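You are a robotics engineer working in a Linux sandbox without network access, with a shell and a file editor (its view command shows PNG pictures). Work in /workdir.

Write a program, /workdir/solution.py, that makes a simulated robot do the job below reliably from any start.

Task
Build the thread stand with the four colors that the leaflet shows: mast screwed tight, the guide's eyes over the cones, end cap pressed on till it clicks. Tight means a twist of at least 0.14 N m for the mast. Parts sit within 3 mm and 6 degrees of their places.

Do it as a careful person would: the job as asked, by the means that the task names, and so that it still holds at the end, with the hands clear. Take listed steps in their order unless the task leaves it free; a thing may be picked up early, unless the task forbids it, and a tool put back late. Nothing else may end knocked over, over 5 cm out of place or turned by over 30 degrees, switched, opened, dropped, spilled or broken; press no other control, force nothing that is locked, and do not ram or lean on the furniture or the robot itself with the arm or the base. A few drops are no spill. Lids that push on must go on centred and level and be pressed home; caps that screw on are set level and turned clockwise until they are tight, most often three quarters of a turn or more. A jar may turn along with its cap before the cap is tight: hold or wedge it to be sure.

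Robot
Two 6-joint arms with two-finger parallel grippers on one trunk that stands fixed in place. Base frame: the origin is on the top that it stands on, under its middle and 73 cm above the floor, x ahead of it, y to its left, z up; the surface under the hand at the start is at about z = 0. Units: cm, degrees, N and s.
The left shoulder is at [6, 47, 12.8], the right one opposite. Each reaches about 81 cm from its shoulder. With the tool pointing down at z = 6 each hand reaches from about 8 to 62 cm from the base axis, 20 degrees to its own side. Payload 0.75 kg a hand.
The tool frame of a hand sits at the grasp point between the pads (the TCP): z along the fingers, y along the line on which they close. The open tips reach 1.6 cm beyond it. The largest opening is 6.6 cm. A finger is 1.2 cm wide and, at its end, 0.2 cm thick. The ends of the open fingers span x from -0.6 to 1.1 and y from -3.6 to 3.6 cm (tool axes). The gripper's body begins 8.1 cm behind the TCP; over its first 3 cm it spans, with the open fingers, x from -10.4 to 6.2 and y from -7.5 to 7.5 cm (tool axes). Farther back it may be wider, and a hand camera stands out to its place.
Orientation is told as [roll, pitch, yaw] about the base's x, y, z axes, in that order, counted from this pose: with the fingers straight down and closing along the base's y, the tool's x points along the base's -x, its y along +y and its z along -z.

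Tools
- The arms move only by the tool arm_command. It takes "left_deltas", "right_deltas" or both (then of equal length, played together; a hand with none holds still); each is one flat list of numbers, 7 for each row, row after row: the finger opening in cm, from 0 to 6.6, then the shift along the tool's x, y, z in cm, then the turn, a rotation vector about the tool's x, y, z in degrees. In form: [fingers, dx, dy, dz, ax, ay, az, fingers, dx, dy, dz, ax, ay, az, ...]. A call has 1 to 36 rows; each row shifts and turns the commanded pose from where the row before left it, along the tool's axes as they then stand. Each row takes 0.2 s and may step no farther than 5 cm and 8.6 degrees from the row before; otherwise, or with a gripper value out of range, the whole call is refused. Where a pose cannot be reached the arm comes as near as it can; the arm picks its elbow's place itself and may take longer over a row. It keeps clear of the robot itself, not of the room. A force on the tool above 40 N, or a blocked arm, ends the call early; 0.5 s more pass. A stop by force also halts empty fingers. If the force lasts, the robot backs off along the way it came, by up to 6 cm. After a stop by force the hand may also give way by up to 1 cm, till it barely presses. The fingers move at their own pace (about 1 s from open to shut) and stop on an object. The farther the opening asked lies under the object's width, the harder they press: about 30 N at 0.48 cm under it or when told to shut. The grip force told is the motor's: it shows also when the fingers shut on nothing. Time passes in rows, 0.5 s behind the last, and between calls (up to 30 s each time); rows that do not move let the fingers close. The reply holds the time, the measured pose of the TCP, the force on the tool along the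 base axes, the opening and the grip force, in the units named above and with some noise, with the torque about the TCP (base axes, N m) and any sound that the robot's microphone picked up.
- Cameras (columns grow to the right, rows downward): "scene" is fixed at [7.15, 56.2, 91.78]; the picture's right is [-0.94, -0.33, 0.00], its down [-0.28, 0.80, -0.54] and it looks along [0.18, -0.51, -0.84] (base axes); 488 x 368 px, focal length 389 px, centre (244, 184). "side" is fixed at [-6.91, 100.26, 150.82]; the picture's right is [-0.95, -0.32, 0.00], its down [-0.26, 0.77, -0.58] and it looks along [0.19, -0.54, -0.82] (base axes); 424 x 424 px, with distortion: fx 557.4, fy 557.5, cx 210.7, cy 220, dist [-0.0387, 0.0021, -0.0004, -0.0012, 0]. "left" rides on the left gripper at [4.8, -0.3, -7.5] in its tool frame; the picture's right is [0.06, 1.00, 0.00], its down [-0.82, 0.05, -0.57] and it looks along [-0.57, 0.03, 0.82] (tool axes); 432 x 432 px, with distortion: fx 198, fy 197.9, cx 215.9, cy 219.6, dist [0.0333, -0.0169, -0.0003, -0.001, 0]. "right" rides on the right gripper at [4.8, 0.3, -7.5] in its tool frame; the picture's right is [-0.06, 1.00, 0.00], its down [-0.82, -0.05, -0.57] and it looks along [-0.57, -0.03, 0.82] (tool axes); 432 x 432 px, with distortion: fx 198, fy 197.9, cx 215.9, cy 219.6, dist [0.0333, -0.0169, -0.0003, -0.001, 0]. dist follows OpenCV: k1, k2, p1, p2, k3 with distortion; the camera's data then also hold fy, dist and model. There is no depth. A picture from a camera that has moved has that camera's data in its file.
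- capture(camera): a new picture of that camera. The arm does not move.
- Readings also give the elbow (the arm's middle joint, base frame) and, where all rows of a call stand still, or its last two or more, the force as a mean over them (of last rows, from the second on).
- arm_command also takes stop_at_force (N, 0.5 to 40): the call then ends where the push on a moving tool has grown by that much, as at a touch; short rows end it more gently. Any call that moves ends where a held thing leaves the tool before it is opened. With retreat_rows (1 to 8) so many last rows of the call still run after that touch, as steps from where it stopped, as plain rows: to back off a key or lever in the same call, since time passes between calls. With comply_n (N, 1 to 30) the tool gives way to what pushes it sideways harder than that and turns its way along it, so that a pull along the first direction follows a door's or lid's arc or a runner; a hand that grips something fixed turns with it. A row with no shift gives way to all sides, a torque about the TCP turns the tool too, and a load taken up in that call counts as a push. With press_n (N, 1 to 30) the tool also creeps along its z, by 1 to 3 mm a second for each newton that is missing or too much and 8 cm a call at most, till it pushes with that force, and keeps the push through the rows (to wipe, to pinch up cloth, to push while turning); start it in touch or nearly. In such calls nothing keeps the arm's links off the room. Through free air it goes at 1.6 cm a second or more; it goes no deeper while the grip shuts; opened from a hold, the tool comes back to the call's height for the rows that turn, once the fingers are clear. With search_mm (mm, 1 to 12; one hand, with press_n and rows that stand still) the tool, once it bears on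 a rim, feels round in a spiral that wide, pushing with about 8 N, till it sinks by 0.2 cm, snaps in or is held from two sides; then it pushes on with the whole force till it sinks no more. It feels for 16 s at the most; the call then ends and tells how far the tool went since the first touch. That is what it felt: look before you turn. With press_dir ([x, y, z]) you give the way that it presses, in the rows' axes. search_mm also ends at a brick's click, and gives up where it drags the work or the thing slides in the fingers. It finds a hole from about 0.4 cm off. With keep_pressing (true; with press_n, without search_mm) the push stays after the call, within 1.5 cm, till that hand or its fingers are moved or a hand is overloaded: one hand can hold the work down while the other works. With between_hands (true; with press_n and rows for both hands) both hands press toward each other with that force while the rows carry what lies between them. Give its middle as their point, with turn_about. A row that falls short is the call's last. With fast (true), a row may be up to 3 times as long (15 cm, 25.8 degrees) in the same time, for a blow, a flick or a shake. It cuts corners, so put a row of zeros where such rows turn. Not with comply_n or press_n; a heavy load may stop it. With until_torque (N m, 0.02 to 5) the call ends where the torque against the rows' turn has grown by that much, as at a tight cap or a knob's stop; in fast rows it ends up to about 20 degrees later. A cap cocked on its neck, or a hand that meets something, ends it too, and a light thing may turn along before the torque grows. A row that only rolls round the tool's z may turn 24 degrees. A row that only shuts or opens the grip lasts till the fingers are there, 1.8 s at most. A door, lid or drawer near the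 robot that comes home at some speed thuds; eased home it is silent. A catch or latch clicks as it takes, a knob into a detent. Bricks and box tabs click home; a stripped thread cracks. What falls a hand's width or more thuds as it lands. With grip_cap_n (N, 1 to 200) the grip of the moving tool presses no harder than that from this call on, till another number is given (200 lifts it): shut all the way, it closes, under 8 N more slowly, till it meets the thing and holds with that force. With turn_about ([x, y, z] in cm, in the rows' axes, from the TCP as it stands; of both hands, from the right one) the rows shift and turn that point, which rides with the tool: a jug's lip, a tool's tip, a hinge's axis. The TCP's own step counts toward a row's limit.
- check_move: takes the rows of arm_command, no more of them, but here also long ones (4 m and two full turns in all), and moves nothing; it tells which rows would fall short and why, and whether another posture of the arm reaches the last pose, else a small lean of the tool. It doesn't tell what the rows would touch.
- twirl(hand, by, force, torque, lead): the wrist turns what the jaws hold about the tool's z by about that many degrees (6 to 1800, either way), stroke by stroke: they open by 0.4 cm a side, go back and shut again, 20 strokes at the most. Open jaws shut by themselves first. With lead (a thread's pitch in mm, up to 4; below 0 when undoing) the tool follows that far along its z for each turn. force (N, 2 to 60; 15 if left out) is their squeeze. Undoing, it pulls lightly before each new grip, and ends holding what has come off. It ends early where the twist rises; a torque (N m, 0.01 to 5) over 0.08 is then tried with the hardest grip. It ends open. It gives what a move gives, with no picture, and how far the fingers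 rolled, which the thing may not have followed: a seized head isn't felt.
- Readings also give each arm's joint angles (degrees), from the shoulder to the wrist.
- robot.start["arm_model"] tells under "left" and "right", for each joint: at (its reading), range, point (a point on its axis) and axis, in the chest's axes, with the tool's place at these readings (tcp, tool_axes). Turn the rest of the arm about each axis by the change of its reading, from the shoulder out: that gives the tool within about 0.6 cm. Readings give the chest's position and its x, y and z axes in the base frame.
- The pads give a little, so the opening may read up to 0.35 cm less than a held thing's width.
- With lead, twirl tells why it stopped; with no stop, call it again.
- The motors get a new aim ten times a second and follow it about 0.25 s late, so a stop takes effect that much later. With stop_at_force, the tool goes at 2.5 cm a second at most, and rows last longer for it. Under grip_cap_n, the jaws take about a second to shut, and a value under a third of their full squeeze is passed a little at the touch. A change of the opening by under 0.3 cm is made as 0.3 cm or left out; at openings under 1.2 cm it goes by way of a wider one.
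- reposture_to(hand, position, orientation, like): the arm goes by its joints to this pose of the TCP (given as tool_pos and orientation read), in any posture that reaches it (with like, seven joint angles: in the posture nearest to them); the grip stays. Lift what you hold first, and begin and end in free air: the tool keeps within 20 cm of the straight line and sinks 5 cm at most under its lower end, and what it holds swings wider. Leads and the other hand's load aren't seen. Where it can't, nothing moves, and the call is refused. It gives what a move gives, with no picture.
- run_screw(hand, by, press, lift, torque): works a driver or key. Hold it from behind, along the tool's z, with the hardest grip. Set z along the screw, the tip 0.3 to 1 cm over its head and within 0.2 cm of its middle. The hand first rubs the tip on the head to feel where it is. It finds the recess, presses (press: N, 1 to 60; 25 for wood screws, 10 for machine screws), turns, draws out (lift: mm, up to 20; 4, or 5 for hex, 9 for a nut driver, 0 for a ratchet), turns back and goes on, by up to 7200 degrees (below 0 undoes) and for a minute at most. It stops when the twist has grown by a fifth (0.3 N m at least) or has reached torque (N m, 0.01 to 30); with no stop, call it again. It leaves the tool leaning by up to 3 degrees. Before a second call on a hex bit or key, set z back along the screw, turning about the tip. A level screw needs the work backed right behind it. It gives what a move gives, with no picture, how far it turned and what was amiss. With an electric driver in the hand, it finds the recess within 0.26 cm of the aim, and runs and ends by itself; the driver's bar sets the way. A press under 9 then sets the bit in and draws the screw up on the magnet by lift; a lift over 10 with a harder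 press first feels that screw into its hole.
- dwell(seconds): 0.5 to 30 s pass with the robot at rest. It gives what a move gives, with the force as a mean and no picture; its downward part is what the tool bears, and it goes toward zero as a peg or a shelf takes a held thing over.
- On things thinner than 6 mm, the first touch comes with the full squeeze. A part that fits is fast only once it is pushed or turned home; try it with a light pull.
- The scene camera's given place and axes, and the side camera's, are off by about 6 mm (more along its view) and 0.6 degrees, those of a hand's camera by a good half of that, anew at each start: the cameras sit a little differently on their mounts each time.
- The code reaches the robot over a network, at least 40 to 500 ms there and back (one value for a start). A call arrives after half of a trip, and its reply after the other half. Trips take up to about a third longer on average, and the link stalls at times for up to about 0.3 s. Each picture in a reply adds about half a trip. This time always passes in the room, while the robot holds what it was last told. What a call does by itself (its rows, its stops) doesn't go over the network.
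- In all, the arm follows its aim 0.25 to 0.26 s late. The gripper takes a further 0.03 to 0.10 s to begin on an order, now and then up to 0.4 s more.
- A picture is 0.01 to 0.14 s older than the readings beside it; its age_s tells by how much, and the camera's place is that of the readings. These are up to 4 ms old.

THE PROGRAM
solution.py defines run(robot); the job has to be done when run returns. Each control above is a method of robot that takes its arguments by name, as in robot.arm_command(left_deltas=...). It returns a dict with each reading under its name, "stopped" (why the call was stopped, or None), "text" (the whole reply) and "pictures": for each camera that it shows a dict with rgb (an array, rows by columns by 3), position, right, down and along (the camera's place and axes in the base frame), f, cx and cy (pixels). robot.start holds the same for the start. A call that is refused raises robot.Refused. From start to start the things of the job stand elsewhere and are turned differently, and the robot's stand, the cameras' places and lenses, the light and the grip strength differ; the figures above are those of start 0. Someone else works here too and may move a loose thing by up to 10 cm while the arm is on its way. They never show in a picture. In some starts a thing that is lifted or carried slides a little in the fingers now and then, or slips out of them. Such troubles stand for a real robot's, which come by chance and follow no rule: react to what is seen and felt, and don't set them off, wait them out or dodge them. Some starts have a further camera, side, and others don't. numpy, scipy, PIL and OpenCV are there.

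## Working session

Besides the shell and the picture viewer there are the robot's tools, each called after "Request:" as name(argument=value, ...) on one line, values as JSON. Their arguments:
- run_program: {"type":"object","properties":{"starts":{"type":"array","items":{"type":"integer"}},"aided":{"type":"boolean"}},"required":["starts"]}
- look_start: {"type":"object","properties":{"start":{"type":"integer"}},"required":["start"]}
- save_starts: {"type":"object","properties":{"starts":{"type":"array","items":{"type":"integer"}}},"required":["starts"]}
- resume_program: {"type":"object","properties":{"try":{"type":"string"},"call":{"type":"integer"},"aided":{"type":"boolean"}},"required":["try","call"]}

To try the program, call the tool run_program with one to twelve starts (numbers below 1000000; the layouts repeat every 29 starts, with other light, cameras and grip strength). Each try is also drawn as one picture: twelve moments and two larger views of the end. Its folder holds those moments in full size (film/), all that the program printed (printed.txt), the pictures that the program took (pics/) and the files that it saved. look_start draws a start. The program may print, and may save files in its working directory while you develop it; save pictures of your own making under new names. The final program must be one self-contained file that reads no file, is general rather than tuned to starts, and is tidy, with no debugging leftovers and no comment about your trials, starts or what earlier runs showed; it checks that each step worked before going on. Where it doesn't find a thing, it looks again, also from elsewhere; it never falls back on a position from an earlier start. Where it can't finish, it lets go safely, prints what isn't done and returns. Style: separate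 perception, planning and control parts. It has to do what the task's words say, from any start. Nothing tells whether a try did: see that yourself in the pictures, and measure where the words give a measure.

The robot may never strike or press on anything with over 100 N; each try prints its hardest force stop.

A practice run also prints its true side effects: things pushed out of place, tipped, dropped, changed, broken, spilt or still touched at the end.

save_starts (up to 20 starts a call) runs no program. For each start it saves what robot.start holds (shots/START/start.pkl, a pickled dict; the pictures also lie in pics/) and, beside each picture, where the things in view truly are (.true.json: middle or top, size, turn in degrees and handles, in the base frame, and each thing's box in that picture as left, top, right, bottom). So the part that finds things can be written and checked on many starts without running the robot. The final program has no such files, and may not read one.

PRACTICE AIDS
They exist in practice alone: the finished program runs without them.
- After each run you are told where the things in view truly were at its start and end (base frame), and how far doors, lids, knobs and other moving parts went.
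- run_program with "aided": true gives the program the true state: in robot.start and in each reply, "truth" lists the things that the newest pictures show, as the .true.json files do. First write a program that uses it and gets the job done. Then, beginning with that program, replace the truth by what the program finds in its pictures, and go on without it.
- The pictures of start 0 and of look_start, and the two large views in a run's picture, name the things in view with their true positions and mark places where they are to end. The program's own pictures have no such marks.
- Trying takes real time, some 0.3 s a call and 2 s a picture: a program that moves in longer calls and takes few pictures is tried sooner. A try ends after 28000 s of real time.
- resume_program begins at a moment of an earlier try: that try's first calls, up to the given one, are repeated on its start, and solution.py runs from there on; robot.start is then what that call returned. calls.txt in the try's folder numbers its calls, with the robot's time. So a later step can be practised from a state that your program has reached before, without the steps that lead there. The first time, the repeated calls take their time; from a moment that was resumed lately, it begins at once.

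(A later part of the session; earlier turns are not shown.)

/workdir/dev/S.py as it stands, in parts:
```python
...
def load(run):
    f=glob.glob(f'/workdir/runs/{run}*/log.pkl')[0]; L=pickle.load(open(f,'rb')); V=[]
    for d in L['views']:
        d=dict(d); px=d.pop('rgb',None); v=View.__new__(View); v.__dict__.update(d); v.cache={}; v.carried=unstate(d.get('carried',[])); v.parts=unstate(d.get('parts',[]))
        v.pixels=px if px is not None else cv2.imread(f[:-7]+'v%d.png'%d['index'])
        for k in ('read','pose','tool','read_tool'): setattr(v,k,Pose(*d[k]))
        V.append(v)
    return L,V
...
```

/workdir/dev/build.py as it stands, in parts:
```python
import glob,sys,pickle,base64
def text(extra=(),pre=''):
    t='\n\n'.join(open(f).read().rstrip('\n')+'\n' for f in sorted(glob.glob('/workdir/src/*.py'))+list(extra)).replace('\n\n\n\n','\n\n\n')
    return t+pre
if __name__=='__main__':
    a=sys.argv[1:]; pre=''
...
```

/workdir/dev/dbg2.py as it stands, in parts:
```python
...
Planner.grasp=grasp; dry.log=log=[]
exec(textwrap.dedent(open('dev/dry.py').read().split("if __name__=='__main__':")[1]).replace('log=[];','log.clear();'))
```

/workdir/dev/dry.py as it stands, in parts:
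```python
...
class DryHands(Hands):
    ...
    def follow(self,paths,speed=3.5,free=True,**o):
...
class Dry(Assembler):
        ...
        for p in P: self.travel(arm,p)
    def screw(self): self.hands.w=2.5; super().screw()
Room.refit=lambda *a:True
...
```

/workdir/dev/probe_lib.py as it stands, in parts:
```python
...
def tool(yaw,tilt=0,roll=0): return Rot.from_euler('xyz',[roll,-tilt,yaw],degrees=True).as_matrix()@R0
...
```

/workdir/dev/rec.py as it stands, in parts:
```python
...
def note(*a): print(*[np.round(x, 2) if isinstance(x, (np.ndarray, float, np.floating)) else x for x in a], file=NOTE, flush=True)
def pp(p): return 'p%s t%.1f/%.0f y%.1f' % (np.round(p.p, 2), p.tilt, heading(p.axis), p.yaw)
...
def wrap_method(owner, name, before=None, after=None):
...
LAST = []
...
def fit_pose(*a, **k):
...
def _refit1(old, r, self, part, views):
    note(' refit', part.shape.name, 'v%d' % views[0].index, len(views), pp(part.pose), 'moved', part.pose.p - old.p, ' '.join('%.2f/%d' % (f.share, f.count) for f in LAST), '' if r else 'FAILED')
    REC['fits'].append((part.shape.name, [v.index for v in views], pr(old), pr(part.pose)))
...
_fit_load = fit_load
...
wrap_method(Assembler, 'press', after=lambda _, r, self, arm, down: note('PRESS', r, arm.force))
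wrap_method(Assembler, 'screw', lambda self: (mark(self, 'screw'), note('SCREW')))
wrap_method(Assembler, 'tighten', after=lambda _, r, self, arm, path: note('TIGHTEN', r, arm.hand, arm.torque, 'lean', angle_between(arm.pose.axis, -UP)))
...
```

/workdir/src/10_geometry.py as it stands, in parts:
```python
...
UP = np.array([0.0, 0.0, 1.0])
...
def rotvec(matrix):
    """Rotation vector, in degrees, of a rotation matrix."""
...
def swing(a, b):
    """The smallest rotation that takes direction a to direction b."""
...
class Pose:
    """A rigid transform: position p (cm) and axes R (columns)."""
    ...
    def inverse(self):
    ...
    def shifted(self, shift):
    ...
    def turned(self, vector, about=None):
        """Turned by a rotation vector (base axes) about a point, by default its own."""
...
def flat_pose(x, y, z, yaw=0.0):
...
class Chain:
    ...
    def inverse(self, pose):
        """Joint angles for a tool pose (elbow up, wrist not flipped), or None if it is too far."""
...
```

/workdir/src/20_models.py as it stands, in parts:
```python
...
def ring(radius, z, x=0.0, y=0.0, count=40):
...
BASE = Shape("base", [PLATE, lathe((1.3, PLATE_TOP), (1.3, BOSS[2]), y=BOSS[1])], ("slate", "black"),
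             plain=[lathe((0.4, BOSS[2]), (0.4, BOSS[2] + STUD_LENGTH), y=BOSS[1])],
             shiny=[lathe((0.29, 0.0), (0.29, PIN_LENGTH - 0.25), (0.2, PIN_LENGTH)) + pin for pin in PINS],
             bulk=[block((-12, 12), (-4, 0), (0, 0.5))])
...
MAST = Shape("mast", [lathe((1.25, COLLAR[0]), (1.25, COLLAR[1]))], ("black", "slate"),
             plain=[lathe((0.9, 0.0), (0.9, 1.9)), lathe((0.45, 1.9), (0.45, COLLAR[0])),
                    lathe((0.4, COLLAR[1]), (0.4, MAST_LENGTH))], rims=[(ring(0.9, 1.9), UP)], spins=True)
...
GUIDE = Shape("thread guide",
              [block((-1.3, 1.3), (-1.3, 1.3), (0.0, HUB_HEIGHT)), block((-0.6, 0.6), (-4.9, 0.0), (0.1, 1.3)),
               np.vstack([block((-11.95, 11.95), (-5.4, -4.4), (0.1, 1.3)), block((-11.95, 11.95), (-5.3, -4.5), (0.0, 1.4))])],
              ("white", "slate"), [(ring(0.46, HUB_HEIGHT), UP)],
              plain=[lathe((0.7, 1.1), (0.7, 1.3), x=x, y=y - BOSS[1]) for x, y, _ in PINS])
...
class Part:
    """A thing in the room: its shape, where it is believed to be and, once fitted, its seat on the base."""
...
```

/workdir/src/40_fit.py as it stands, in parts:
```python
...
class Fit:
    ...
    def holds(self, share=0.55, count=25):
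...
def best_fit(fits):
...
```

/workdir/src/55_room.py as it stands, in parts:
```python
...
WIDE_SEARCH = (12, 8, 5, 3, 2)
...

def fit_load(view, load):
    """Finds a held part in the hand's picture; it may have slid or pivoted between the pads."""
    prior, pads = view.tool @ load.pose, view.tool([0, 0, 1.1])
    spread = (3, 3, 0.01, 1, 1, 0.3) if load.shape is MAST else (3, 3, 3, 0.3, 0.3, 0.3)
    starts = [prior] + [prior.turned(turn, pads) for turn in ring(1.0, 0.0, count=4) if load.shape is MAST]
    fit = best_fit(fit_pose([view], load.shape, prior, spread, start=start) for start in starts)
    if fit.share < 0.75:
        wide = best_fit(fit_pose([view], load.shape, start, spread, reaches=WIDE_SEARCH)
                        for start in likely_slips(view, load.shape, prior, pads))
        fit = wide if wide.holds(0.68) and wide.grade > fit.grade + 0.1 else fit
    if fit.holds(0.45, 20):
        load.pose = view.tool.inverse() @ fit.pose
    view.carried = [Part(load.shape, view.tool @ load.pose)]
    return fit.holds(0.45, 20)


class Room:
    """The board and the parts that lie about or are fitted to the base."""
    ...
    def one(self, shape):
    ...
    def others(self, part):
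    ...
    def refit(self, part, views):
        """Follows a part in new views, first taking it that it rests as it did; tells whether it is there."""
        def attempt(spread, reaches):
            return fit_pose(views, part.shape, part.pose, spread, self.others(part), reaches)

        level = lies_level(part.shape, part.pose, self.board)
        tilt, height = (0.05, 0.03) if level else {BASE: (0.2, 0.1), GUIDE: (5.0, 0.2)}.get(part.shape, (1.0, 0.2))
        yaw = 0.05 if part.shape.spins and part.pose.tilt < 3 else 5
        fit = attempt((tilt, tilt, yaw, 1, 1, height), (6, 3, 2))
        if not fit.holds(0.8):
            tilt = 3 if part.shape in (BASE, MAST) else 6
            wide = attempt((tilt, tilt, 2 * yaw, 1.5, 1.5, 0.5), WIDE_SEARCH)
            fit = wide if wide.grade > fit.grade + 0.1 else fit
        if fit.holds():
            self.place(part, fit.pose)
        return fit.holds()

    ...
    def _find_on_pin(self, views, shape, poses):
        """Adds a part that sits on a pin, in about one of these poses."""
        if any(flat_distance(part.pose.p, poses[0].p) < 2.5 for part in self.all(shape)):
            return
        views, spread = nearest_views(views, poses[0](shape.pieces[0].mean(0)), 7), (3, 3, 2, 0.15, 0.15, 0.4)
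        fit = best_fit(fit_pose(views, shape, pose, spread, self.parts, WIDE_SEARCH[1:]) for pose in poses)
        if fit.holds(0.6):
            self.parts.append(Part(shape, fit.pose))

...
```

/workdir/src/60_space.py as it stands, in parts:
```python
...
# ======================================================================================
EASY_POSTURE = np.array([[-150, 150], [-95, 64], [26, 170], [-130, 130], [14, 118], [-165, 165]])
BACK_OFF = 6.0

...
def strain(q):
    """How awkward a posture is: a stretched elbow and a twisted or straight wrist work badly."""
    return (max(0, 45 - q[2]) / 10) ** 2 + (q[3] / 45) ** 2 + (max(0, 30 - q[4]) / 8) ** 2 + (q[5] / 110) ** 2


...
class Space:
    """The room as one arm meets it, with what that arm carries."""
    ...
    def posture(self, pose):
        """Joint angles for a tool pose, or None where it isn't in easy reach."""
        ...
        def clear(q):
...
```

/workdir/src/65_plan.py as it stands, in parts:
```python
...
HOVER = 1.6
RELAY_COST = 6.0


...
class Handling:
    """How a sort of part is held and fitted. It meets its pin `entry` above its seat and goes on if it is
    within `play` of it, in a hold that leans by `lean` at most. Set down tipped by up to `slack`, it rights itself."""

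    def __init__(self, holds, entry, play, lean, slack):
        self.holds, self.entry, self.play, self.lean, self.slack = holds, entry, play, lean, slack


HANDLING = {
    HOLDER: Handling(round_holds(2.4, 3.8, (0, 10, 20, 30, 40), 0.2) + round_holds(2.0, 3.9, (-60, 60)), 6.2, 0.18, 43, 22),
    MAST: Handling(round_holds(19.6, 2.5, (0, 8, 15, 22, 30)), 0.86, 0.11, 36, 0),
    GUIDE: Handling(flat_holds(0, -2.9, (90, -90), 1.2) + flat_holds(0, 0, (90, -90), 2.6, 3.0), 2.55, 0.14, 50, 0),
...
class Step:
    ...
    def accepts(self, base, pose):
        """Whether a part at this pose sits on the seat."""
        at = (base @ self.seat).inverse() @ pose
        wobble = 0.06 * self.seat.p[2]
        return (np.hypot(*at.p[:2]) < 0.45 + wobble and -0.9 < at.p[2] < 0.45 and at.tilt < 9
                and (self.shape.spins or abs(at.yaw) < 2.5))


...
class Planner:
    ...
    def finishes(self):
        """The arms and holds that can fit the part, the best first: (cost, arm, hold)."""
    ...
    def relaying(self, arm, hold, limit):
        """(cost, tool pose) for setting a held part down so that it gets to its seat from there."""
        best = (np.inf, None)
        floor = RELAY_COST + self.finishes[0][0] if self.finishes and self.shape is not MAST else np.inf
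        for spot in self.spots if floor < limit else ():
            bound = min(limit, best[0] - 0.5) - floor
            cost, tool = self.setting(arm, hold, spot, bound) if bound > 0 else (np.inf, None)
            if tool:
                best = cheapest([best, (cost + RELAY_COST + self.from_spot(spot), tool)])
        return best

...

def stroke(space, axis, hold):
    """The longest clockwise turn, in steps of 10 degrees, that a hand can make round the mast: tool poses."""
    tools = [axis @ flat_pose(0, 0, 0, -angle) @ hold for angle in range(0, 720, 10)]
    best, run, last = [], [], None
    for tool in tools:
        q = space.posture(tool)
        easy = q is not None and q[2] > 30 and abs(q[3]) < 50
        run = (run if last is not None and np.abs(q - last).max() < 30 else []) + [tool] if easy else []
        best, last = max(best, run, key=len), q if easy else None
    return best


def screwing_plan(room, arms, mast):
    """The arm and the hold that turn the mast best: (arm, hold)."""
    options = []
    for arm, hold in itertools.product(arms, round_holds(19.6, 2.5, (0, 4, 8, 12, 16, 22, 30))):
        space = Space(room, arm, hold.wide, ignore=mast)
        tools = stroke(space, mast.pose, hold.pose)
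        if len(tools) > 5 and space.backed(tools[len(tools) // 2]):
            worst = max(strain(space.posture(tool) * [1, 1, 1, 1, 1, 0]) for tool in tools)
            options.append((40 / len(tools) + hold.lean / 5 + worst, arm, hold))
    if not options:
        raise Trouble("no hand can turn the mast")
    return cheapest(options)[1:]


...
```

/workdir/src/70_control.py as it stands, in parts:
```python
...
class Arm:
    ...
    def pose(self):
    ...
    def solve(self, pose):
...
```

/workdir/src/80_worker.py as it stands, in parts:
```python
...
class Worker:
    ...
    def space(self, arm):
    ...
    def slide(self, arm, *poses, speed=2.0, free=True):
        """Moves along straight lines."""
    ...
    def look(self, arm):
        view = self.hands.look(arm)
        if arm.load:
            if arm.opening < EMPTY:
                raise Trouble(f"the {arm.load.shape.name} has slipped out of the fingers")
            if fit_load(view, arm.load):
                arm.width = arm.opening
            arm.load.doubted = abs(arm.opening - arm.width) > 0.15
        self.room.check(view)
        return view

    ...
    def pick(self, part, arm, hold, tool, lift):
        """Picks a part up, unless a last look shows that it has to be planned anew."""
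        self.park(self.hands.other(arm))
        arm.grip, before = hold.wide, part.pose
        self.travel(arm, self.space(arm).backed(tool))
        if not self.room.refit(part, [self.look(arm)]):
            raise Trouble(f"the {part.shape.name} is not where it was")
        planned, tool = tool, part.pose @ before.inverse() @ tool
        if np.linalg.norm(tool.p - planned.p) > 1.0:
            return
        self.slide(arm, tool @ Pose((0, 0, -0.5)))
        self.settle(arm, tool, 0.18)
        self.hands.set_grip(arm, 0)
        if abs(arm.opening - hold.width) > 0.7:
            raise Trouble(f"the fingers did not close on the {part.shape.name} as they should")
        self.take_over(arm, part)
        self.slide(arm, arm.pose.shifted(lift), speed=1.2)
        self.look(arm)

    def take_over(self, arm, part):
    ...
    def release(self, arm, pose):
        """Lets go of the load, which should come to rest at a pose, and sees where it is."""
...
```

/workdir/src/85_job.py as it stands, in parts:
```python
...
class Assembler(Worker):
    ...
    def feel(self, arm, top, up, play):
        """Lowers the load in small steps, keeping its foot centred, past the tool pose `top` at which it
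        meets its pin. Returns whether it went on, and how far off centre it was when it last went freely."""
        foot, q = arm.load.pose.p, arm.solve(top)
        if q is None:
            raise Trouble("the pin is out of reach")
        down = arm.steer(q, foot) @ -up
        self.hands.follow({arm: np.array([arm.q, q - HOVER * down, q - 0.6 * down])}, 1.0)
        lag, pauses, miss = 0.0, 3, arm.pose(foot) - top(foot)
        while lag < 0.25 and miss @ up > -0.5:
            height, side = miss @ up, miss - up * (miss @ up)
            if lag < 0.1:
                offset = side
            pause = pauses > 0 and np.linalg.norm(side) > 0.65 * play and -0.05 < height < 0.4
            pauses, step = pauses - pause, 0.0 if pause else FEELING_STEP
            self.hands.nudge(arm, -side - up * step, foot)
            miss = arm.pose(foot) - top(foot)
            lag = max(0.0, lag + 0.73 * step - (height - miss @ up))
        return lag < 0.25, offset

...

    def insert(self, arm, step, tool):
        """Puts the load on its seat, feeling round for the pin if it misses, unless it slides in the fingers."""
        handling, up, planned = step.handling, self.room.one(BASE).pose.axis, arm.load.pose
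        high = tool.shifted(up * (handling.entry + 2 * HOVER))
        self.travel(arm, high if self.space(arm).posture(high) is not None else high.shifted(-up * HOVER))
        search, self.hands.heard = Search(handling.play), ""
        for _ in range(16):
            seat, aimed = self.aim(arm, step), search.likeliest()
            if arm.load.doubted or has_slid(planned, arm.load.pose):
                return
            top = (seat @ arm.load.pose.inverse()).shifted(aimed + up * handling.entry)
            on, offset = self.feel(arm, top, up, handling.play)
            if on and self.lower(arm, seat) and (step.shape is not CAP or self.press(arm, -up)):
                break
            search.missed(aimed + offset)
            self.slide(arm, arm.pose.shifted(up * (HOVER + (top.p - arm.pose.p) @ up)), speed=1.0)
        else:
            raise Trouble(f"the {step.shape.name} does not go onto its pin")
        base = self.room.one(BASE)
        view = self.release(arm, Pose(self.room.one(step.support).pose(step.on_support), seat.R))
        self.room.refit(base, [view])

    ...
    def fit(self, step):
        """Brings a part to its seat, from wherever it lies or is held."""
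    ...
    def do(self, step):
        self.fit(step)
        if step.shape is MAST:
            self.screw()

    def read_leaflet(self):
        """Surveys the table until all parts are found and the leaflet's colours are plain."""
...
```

```bash
cd /workdir && grep -h "refit thread guide\|SEATED thread\|SEATED end\|refit base" runs/029_start12/note.txt | tail -9 | cut -c1-150;  grep -h "refit thread guide\|SEATED thread\|SEATED end\|refit base" runs/029_start3/note.txt | tail -9 | cut -c1-150; python3 - <<'E'
def sub(p,a,b):
    t=open(p).read(); assert t.count(a)==1,(p,a,t.count(a)); open(p,'w').write(t.replace(a,b))
p='src/55_room.py'
sub(p,'''def fit_load(view, load):''','''def leanings(shape, pose):
    """A pose and, for the mast, those into which it tips on its foot while it is not screwed on."""
    leans = np.vstack([ring(lean, 0.0, count=int(2.2 * lean)) for lean in (3, 6, 9, 12)]) if shape is MAST else []
    return [pose] + [pose.turned(lean) for lean in leans]


def fit_load(view, load, others):''')
sub(p,"fit = best_fit(fit_pose([view], load.shape, prior, spread, start=start) for start in starts)","fit = best_fit(fit_pose([view], load.shape, prior, spread, others, start=start) for start in starts)")
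sub(p,"fit_pose([view], load.shape, start, spread, reaches=WIDE_SEARCH)","fit_pose([view], load.shape, start, spread, others, WIDE_SEARCH)")
sub(p,'''        def attempt(spread, reaches):
            return fit_pose(views, part.shape, part.pose, spread, self.others(part), reaches)

        level''','''        others = self.others(part)
        level''')
sub(p,"fit = attempt((tilt, tilt, yaw, 1, 1, height), (6, 3, 2))","fit = fit_pose(views, part.shape, part.pose, (tilt, tilt, yaw, 1, 1, height), others)")
sub(p,'''            tilt = 3 if part.shape in (BASE, MAST) else 6
            wide = attempt((tilt, tilt, 2 * yaw, 1.5, 1.5, 0.5), WIDE_SEARCH)
''','''            tilt = 3 if part.shape in (BASE, MAST) else 6
            wide = best_fit(fit_pose(views, part.shape, start, (tilt, tilt, 2 * yaw, 1.5, 1.5, 0.5), others, WIDE_SEARCH)
                            for start in leanings(part.shape, part.pose))
''')
sub(p,"{BASE: (0.2, 0.1), GUIDE","{BASE: (0.1, 0.05), GUIDE")
sub(p,"for pose in poses)\n        if fit.holds(0.6)","\n                       for station in poses for pose in leanings(shape, station))\n        if fit.holds(0.6)")
sub(p,"WIDE_SEARCH[1:]) \n","WIDE_SEARCH[1:])\n")
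sub('src/80_worker.py',"fit_load(view, arm.load)","fit_load(view, arm.load, self.room.parts)")
sub('dev/rec.py',"def fit_load(view, load):\n    old = load.pose; LAST.clear(); ok = _fit_load(view, load)","def fit_load(view, load, others):\n    old = load.pose; LAST.clear(); ok = _fit_load(view, load, others)")
sub('dev/rec.py',"' '.join('%.2f/%d' % (f.share, f.count) for f in LAST)","' '.join('%.2f/%d' % (f.share, f.count) for f in LAST[:1] + ([best_fit(LAST[1:])] if LAST[1:] else []))")
E
cd dev && cat > t65.py <<'E'
from S import *
def room_of(v):
    r=Room.__new__(Room); r.parts=v.parts; r.calibration=type('C',(),{'board':Pose(*v.board)}); return r
for run in ('029_start0','029_start12','029_start3','029_start21'):
    L,V=load(run); ld=None
    for v in V:
        if v.carried and v.carried[0].shape is MAST:
            c=v.carried[0]; v.carried=[]; ld=ld or Part(MAST,v.tool.inverse()@c.pose); t=time.time(); ok=fit_load(v,ld,v.parts); v.carried=[]
            f=fit_pose([v],MAST,v.tool@ld.pose,(.01,)*6,v.parts,reaches=(2,)); print(run,v.index,ok,ld.pose.p,ld.pose(UP*19),'%.2f/%d g%.2f %.1fs'%(f.share,f.count,f.grade,time.time()-t))
    for name,idx,old,new in L['fits']:
        if name=='mast' and len(idx)==1 and idx[0]<115:
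            v=V[idx[0]]; r=room_of(v); p=r.one(MAST); p.pose=Pose(*old); t=time.time(); ok=r.refit(p,[v]); f=fit_pose([v],MAST,p.pose,(.01,)*6,r.others(p),reaches=(2,))
            print('  refit',idx,ok,'%.2f/%d'%(f.share,f.count),pp(r.one(BASE).pose.inverse()@p.pose),'%.1fs'%(time.time()-t))
E
python3 t65.py
```

```text
 refit thread guide v71 1 p[43.51 25.93  0.83] t0.0/-171 y-90.0 moved [ 0.07  0.01 -0.04] 0.95/269 
 refit base v73 1 p[29.87  1.96  0.92] t0.0/-95 y-89.9 moved [ 0.   -0.02  0.  ] 0.98/40 
 refit thread guide v75 1 p[33.67  1.9  23.78] t6.2/-179 y-90.2 moved [ 0.22 -0.05  0.01] 0.86/229 
 refit base v75 1 p[29.87  1.99  0.92] t0.0/-95 y-89.8 moved [-0.    0.04  0.  ] 0.98/60 
SEATED thread guide p[0.1  0.04 0.11] t6.2/-89 y-0.4
 refit base v81 1 p[29.87  1.99  0.92] t0.0/-95 y-89.8 moved [0. 0. 0.] 0.88/14 0.88/14 FAILED
 refit thread guide v81 1 p[33.62  1.89 23.69] t4.7/-164 y-90.8 moved [-0.05 -0.01 -0.09] 0.94/165 
 refit base v83 1 p[29.9   2.04  0.92] t0.0/-95 y-89.8 moved [0.03 0.05 0.  ] 0.97/28 
SEATED end cap p[ 0.18 -0.08 -0.14] t0.1/-126 y21.5
 refit base v76 1 p[26.59 -3.97  0.9 ] t0.6/-104 y-115.7 moved [0. 0. 0.] 0.00/0 0.00/0 FAILED
 refit base v77 1 p[26.59 -3.97  0.9 ] t0.6/-104 y-115.7 moved [0. 0. 0.] 0.00/0 0.00/0 FAILED
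 refit thread guide v79 1 p[29.94 -5.43 23.78] t5.2/152 y-115.9 moved [0.15 0.04 0.03] 0.87/255 
 refit base v79 1 p[26.62 -3.85  0.9 ] t0.6/-105 y-115.5 moved [0.03 0.11 0.  ] 0.98/59 
SEATED thread guide p[-0.23 -0.12  0.14] t5.4/-98 y-0.4
 refit base v92 1 p[26.62 -3.93  0.88] t0.6/-104 y-115.6 moved [ 0.   -0.08 -0.01] 0.94/85 
 refit thread guide v92 1 p[29.97 -5.44 23.69] t4.2/156 y-115.8 moved [ 0.03  0.07 -0.08] 0.90/165 
 refit base v94 1 p[26.63 -3.94  0.87] t0.6/-104 y-115.6 moved [ 0.   -0.   -0.01] 0.95/90 
SEATED end cap p[-0.31 -0.22 -0.05] t0.1/87 y158.3
029_start0 86 True [-0.19  0.05 19.56] [0.11 0.05 0.56] 0.99/69 g0.86 0.1s
029_start0 87 True [-0.2   0.09 19.61] [0.11 0.03 0.61] 0.78/46 g0.71 0.1s
029_start0 88 True [ 0.06  0.09 19.57] [ 0.13 -0.    0.58] 0.88/53 g0.80 0.1s
029_start0 89 True [ 0.06  0.15 19.59] [0.09 0.04 0.59] 0.81/48 g0.74 0.1s
029_start0 90 True [ 0.12  0.18 19.57] [0.13 0.03 0.57] 0.92/54 g0.84 0.1s
  refit [85] True 0.97/66 p[ 33.45 -18.89   0.96] t5.3/-101 y69.8 0.0s
  refit [91] True 0.95/73 p[-0.05  3.65  3.49] t11.2/58 y-0.5 1.2s
  refit [92] True 0.94/72 p[-0.03  3.56  3.49] t11.2/57 y6.0 1.3s
  refit [109] False 0.22/11 p[0.37 4.01 3.64] t4.3/-115 y6.5 1.2s
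029_start12 61 True [ 4.77  0.12 19.01] [ 0.18 -0.03  0.58] 0.99/72 g0.87 0.1s
029_start12 62 True [ 4.82  0.06 18.97] [ 0.1  -0.08  0.57] 0.91/67 g0.80 0.1s
029_start12 63 True [ 4.94 -0.01 19.13] [ 0.27 -0.01  0.71] 0.95/72 g0.78 0.1s
  refit [60] True 0.99/79 p[-39.81  -2.78   1.57] t0.1/29 y90.0 0.0s
  refit [64] True 0.93/75 p[-0.05  3.62  3.35] t0.2/-7 y54.9 0.0s
  refit [65] True 0.96/76 p[-0.05  3.63  3.34] t0.1/-7 y54.9 0.0s
  refit [66] True 0.98/81 p[0.05 3.58 2.85] t0.1/24 y-0.1 0.0s
  refit [73] True 0.89/59 p[0.03 3.56 2.89] t0.1/62 y-0.1 0.0s
029_start3 67 True [ 6.81  0.05 18.23] [ 0.16 -0.06  0.43] 0.96/71 g0.81 0.1s
029_start3 68 True [ 6.84  0.04 18.22] [ 0.16 -0.06  0.43] 0.96/71 g0.77 0.1s
029_start3 69 True [ 6.55 -0.04 18.33] [ 0.17 -0.1   0.44] 0.93/70 g0.77 0.1s
029_start3 70 True [ 6.72 -0.06 18.25] [ 0.18 -0.09  0.42] 0.89/66 g0.76 0.1s
  refit [66] True 0.95/78 p[-37.33 -15.07   1.2 ] t0.7/173 y-157.0 0.0s
  refit [71] True 0.92/79 p[-0.13  3.67  3.34] t0.6/178 y167.6 0.0s
  refit [72] True 0.98/53 p[0.08 3.65 3.29] t0.7/-161 y168.0 0.0s
  refit [73] True 0.97/33 p[0.06 3.97 2.8 ] t0.7/-114 y-1.2 0.0s
  refit [76] False 0.94/15 p[-0.19  3.71  2.84] t0.7/-112 y0.0 1.0s
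  refit [77] True 0.98/40 p[-0.19  3.71  2.91] t0.7/-107 y0.0 0.0s
029_start21 81 True [ 6.77 -0.18 18.37] [ 0.14 -0.03  0.56] 0.99/76 g0.82 0.1s
029_start21 122 True [ 6.52 -0.15 18.42] [ 0.1  -0.06  0.53] 0.92/69 g0.75 0.1s
  refit [80] True 0.94/78 p[-39.84  -2.85   1.58] t0.4/44 y-90.2 0.0s
```

```bash
cd /workdir && python3 - <<'E'
def sub(p,a,b):
    t=open(p).read(); assert t.count(a)==1,(p,a,t.count(a)); open(p,'w').write(t.replace(a,b))
p='src/55_room.py'
sub(p,'''        fit = fit_pose(views, part.shape, part.pose, (tilt, tilt, yaw, 1, 1, height), others)
''','''        prior = flat_pose(*part.pose.p, part.pose.yaw) if level and part.pose.tilt < 3 else part.pose
        fit = fit_pose(views, part.shape, prior, (tilt, tilt, yaw, 1, 1, height), others)
''')
p='src/60_space.py'
sub(p,"[26, 170], [-130, 130], [14, 118], [-165, 165]])\n","[20, 170], [-130, 130], [14, 118], [-165, 165]])\nPOSTURE_MARGIN = np.array([6, 6, 12, 6, 6, 6])\n")
sub(p,'''    """How awkward a posture is: a stretched elbow and a twisted or straight wrist work badly."""
    return (max(0, 45 - q[2]) / 10) ** 2 + (q[3] / 45) ** 2 + (max(0, 30 - q[4]) / 8) ** 2 + (q[5] / 110) ** 2
''','''    """How awkward a posture is: a stretched elbow, a twisted or straight wrist and joints near their limits."""
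    spare = np.minimum(q - EASY_POSTURE[:, 0], EASY_POSTURE[:, 1] - q) / POSTURE_MARGIN
    return ((max(0, 45 - q[2]) / 10) ** 2 + (q[3] / 45) ** 2 + (max(0, 30 - q[4]) / 8) ** 2 + (q[5] / 110) ** 2
            + 16 * max(0, 1 - spare.min()) ** 2)
''')
p='src/65_plan.py'
sub(p,"RELAY_COST = 6.0\n","")
sub(p,'''    within `play` of it, in a hold that leans by `lean` at most. Set down tipped by up to `slack`, it rights itself."""

    def __init__(self, holds, entry, play, lean, slack):
        self.holds, self.entry, self.play, self.lean, self.slack = holds, entry, play, lean, slack
''','''    within `play` of it, in a hold that leans by `lean` at most. Set down tipped by up to `slack`, it rights
    itself. `relay` is the cost of setting it down on its way."""

    def __init__(self, holds, entry, play, lean, slack, relay=6.0):
        self.holds, self.entry, self.play, self.lean, self.slack, self.relay = holds, entry, play, lean, slack, relay
''')
sub(p,"0.86, 0.11, 36, 0),","0.86, 0.11, 36, 0, relay=40.0),")
sub(p,"floor = RELAY_COST + self.finishes[0][0] if self.finishes and self.shape is not MAST else np.inf","floor = self.step.handling.relay + self.finishes[0][0] if self.finishes else np.inf")
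sub(p,"(cost + RELAY_COST + self.from_spot(spot), tool)","(cost + self.step.handling.relay + self.from_spot(spot), tool)")
sub(p,'''        return (np.hypot(*at.p[:2]) < 0.45 + wobble and -0.9 < at.p[2] < 0.45 and at.tilt < 9
                and (self.shape.spins or abs(at.yaw) < 2.5))''','''        return (np.hypot(*at.p[:2]) < 0.45 + wobble and -0.9 < at.p[2] < 0.45
                and at.tilt < (4 if self.shape is MAST else 9) and (self.shape.spins or abs(at.yaw) < 2.5))''')
t=open(p).read(); i=t.index('def stroke(space'); j=t.index('def screwing_plan')
t=t[:i]+'''def strokes(space, axis, hold):
    """The clockwise turns, in steps of 10 degrees, that a hand can make round the mast: lists of tool poses."""
    runs, last = [[]], None
    for angle in range(0, 720, 10):
        tool = axis @ flat_pose(0, 0, 0, -angle) @ hold
        q = space.posture(tool)
        if q is None or q[2] < 27 or abs(q[3]) > 50 or abs(q[5]) > 160:
            runs, q = runs + [[]], None
        elif last is not None and np.abs(q - last).max() > 30:
            runs.append([tool])
        else:
            runs[-1].append(tool)
        last = q
    return runs


def stroke(space, axis, hold):
    return max(strokes(space, axis, hold), key=len)


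'''+t[j:]
open(p,'w').write(t)
p='src/80_worker.py'
sub(p,'''        self.take_over(arm, part)
        self.slide(arm, arm.pose.shifted(lift), speed=1.2)
''','''        self.take_over(arm, part)
        righted = arm.pose.turned(rotvec(swing(part.pose.axis, lift)) * (part.shape is MAST), part.pose.p)
        self.slide(arm, righted, righted.shifted(lift), speed=1.2)
''')
p='src/85_job.py'
sub(p,"q - 0.6 * down","q - 0.85 * down")
sub(p,'''        base = self.room.one(BASE)
        view = self.release(''','''        if step.shape is MAST:
            self.start_thread(arm)
        base = self.room.one(BASE)
        view = self.release(''')
sub(p,'''    def insert(self, arm, step, tool):''','''    def start_thread(self, arm):
        """Turns the mast that has just been set on its stud, so that the thread holds it upright."""
        mast = arm.pose @ arm.load.pose
        tools = strokes(Space(self.room, arm, arm.opening), mast.shifted(-0.15 * mast.axis), arm.load.pose.inverse())[0]
        if len(tools) > 1:
            self.hands.follow({arm: np.array([arm.solve(tool) for tool in tools[:17]])}, 3.0, free=False, until_torque=0.1)

    def insert(self, arm, step, tool):''')
sub('dev/dry.py',"    def screw(self): self.hands.w=2.5;","    def start_thread(self,arm): q=arm.pose; super().start_thread(arm); self.hands.turn=0; log.append('t%d'%np.linalg.norm(rotvec(q.R.T@arm.pose.R)))\n    def screw(self): self.hands.w=2.5;")
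sub('dev/rec.py',"wrap_method(Assembler, 'screw',","wrap_method(Assembler, 'start_thread', lambda self, arm: arm.pose, lambda q, r, self, arm: note('THREAD', rotvec(arm.pose.R @ q.R.T), arm.pose.p - q.p, arm.torque))\nwrap_method(Assembler, 'screw',")
E
cd dev; (python3 dry.py 0 1 2 3 4 5 6 7 8 9 10 11 12 13 > ../v/dry1.txt 2>&1 &) ; python3 dry.py 14 15 16 17 18 19 20 21 23 24 25 26 27 28 > ../v/dry2.txt 2>&1; sleep 20; cat ../v/dry1.txt ../v/dry2.txt
```

```text
0 21s/367s |L10|L0|L0|L10|cR0|cR0|cR10|cR0>(13,-10)L10|M L0 !4 t159 screw L0/320|G L10|C  i3L0
1 24s/390s |L10|L0|L0|L0|cR0|cR0|cR20|cR0>(13,5)L0|M L0 t149 screw L0/320|G R0>(40,-1)L10|C  i3L20
2 16s/368s |L0|L0|L0|L0|cR0>(13,7)L0|cR29|cR20|cR0|M L0 t150 screw L0/320|G L10|C  i3L0
3 21s/374s |L0|L0|L0|L20|cR20|cR0|cR52>(13,-31)R0|cR0|M L22 t50 screw R0/320|G R0>(40,-19)R29h (c7 e35)|C  i3L29
4 18s/355s |L0|L0|L10|L20|cR20|cR10|cR0|cR0|M L8 t120 screw L0/320|G L10>(40,14)L29 (c10 e29)|C  i3L20
5 20s/377s |L20|L0|L10|L10|cR0|cR0|cR20|cR0>(13,5)L0|M L0 t149 screw L0/320|G L10>(34,31)L20|C  i3L10
6 17s/369s |L0|L0|L0|L0|cR29|cR10|cR52>(13,-26)R0|cR0|M L8 t110 screw R0/320|G L10|C  i3L10
7 27s/363s |L20|L0|L0|L0|cR0|cR0|cR0|cR10|M L8 !4 t90 screw R0/320|G L29h (c6 e35)|C  i3L20
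8 18s/375s |L0|L0|L0|L10|cR0>(13,6)L0|cR20|cR10|cR0|M L8 t150 screw L0/320|G L10>(40,27)L10|C  i3L10
9 16s/362s |L0|L0|L0|L10|cR0>(13,6)L0|cR20|cR10|cR0|M L8 t150 screw L0/320|G L10h !4|C  i3L10
10 19s/361s |L20|L0|L0|L10|cR0|cR0|cR10|cR20|M L8 !4 t120 screw R0/320|G L20 (c7 e28)|C  i3L10
11 20s/381s |L20|L0|L0|L10|cR0|cR0|cR10|cR0>(13,5)L0|M L0 t149 screw L0/320|G L0>(34,31)L10|C  i3L10
12 15s/320s |L0|L0|L0|L20|cR29|cR10|cR0|cR0|M L14 t70 screw L11/150|G L10h>(43,26)L29 (c6 e41)|C  i3L20
13 22s/394s |L10|L0|L0|L20|cR52>(13,-14)R0|cR0|cR20|cR0>(13,5)L0|M L0 t149 screw L0/320|G L10>(34,31)L10|C  i3L10
14 23s/400s |L20|L0|L0|L0|cR0|cR0|cR52>(36,-34)R10|cR0>(13,5)L0|M L8 t150 screw L0/320|G R0>(40,-26)R20 (c6 e30)|C  i3L10
15 16s/372s |L0|L0|L0|L10 !4|cR0>(28,0)L0|cR29|cR10|cR0|M L0 t160 screw L0/320|G L0|C  i3L0
16 25s/367s |L0|L0|L0|L20|cR29|cR10|cR0|cR0|M L14 t70 screw L11/150|G L10h>(43,26)L29 (c6 e41)|C  i3L55>(13,-13) !4 i3L20
17 16s/352s |L10|L0|L0|L0|cR0|cR0|cR0|cR20|M L0 t159 screw L0/320|G R20|C  i3L0
18 16s/318s |L0|L0|L0|L20|cR29|cR10|cR0|cR0|M L14 t70 screw L11/150|G L10h>(43,26)L29 (c6 e41)|C  i3L20
19 18s/361s |L10|L0|L0|L0|cR0|cR0|cR10|cR10>(13,9)L0|M L0 t149 screw L0/320|G L10|C  i3L10
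20 17s/344s |L0|L0|L0|L20|cR0>(13,5)L0|cR10|cR0|cR0|M L14 t70 screw L11/150|G L0>(40,26)L29 (c6 e41)|C  i3L20
21 15s/353s |L0|L0|L10|L0>(16,-6)R0|cR20|cR0|cR0|cR0|M L22 t40 screw R15/180|G R0>(40,-31)R20|C  i3L29
23 19s/373s |L0|L0|L0|L10|cR10|cL20|cR0>(13,3)L0|cL29|M L0 t149 screw L0/320|G L0|C  i3L0
24 17s/343s |L0|L0|L0|L20|cR29|cR10|cR0|cR0|M L14 t70 screw L11/150|G R10>(37,-17)R40 (c13 e31) tilt18|C  i3L20
25 16s/341s |L0|L0|L10|L10>(16,-10)R0|cR20|cR0|cR0|cR0|M L22 t40 screw R15/170|G R0>(40,-27)R20|C  i3L29
26 21s/384s |L0|L0|L0|L10|cR0|cR10|cR0>(13,2)L0|cR0>(13,2)L0|M L0 !4 t150 screw L0/320|G L0|C  i3L0
27 17s/318s |L0|L0|L0|L20|cR29|cR10|cR0|cR0|M L14 t70 screw L11/150|G L10h>(43,26)L29 (c6 e41)|C  i3L20
28 18s/345s |L0|L0|L0|L20|cR0>(13,5)L0|cR10|cR0|cR0|M L14 t70 screw L11/150|G L10h>(43,26)L29 (c6 e41)|C  i3L20
```

```bash
cd /workdir && python3 dev/build.py dev/rec.py && python3 -c "import ast;ast.parse(open('solution.py').read())" && cat > dev/sum.sh <<'E'
#!/bin/bash
for d in /workdir/runs/$1_start*; do echo -n "$(basename $d) "; grep -h "^STEP\|^FEEL\|^LOWER\|TROUBLE\|TIGHTEN\|PRESS\|PUTDOWN\|CRASH" $d/note.txt | awk '/^STEP/{printf " |%s:",$2;next} /^FEEL/{printf "%s",($2=="True"?"+":"-");next} /^LOWER/{printf "%s",($2=="True"?"":"L");next} /^PUTDOWN/{printf ">";next} /^TROUBLE/{printf "!";next} {printf "%s%s",substr($1,1,1),substr($2,1,1)}'; echo " $(grep -h CALLS $d/note.txt)"; grep -h "TROUBLE\|REFUSED" $d/note.txt | cut -c1-110 | sed "s/'outer', //g" | uniq -c | head -8; done
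E
chmod +x dev/sum.sh; dev/sum.sh 029; df -h /workdir | tail -1
```

```text
029_start0  |0:-------+ |1:-+ |2:+ |3:+ |4:+ |5:+ |6:-+ |7:>+ |8:--+!!!!!!! CALLS 538 MB 266 cpu 63.02
      1 TROUBLE the fingers did not close on the mast as they should ['persist', 'do', 'screw']
      3 TROUBLE the mast is not where it was ['persist', 'do', 'screw']
      1 TROUBLE the fingers did not close on the mast as they should ['persist', 'do', 'screw']
      1 TROUBLE the mast is not where it was ['persist', 'do', 'screw']
      1 TROUBLE gave up on the mast ['<module>', 'run', 'run', 'persist']
029_start12  |0:+ |1:+ |2:+ |3:+ |4:-+ |5:-+ |6:+ |7:+ |8:+TT |9:>+ |10:+PT CALLS 402 MB 267 cpu 45.68
029_start21  |0:+ |1:+ |2:+ |3:>+ |4:+ |5:+ |6:+ |7:+ |8:!!!!!!!> CALLS 359 MB 356 cpu 48.12
      6 TROUBLE there is no way to bring the mast to its seat ['persist', 'do', 'fit', 'destination']
      1 TROUBLE gave up on the mast ['<module>', 'run', 'run', 'persist']
029_start3  |0:+ |1:+ |2:+ |3:+ |4:+ |5:+ |6:>+ |7:+ |8:-+TFTT |9:+ |10:>+PT CALLS 410 MB 265 cpu 49.43
/dev/vda        252G  2.9G   79G   4% /
```

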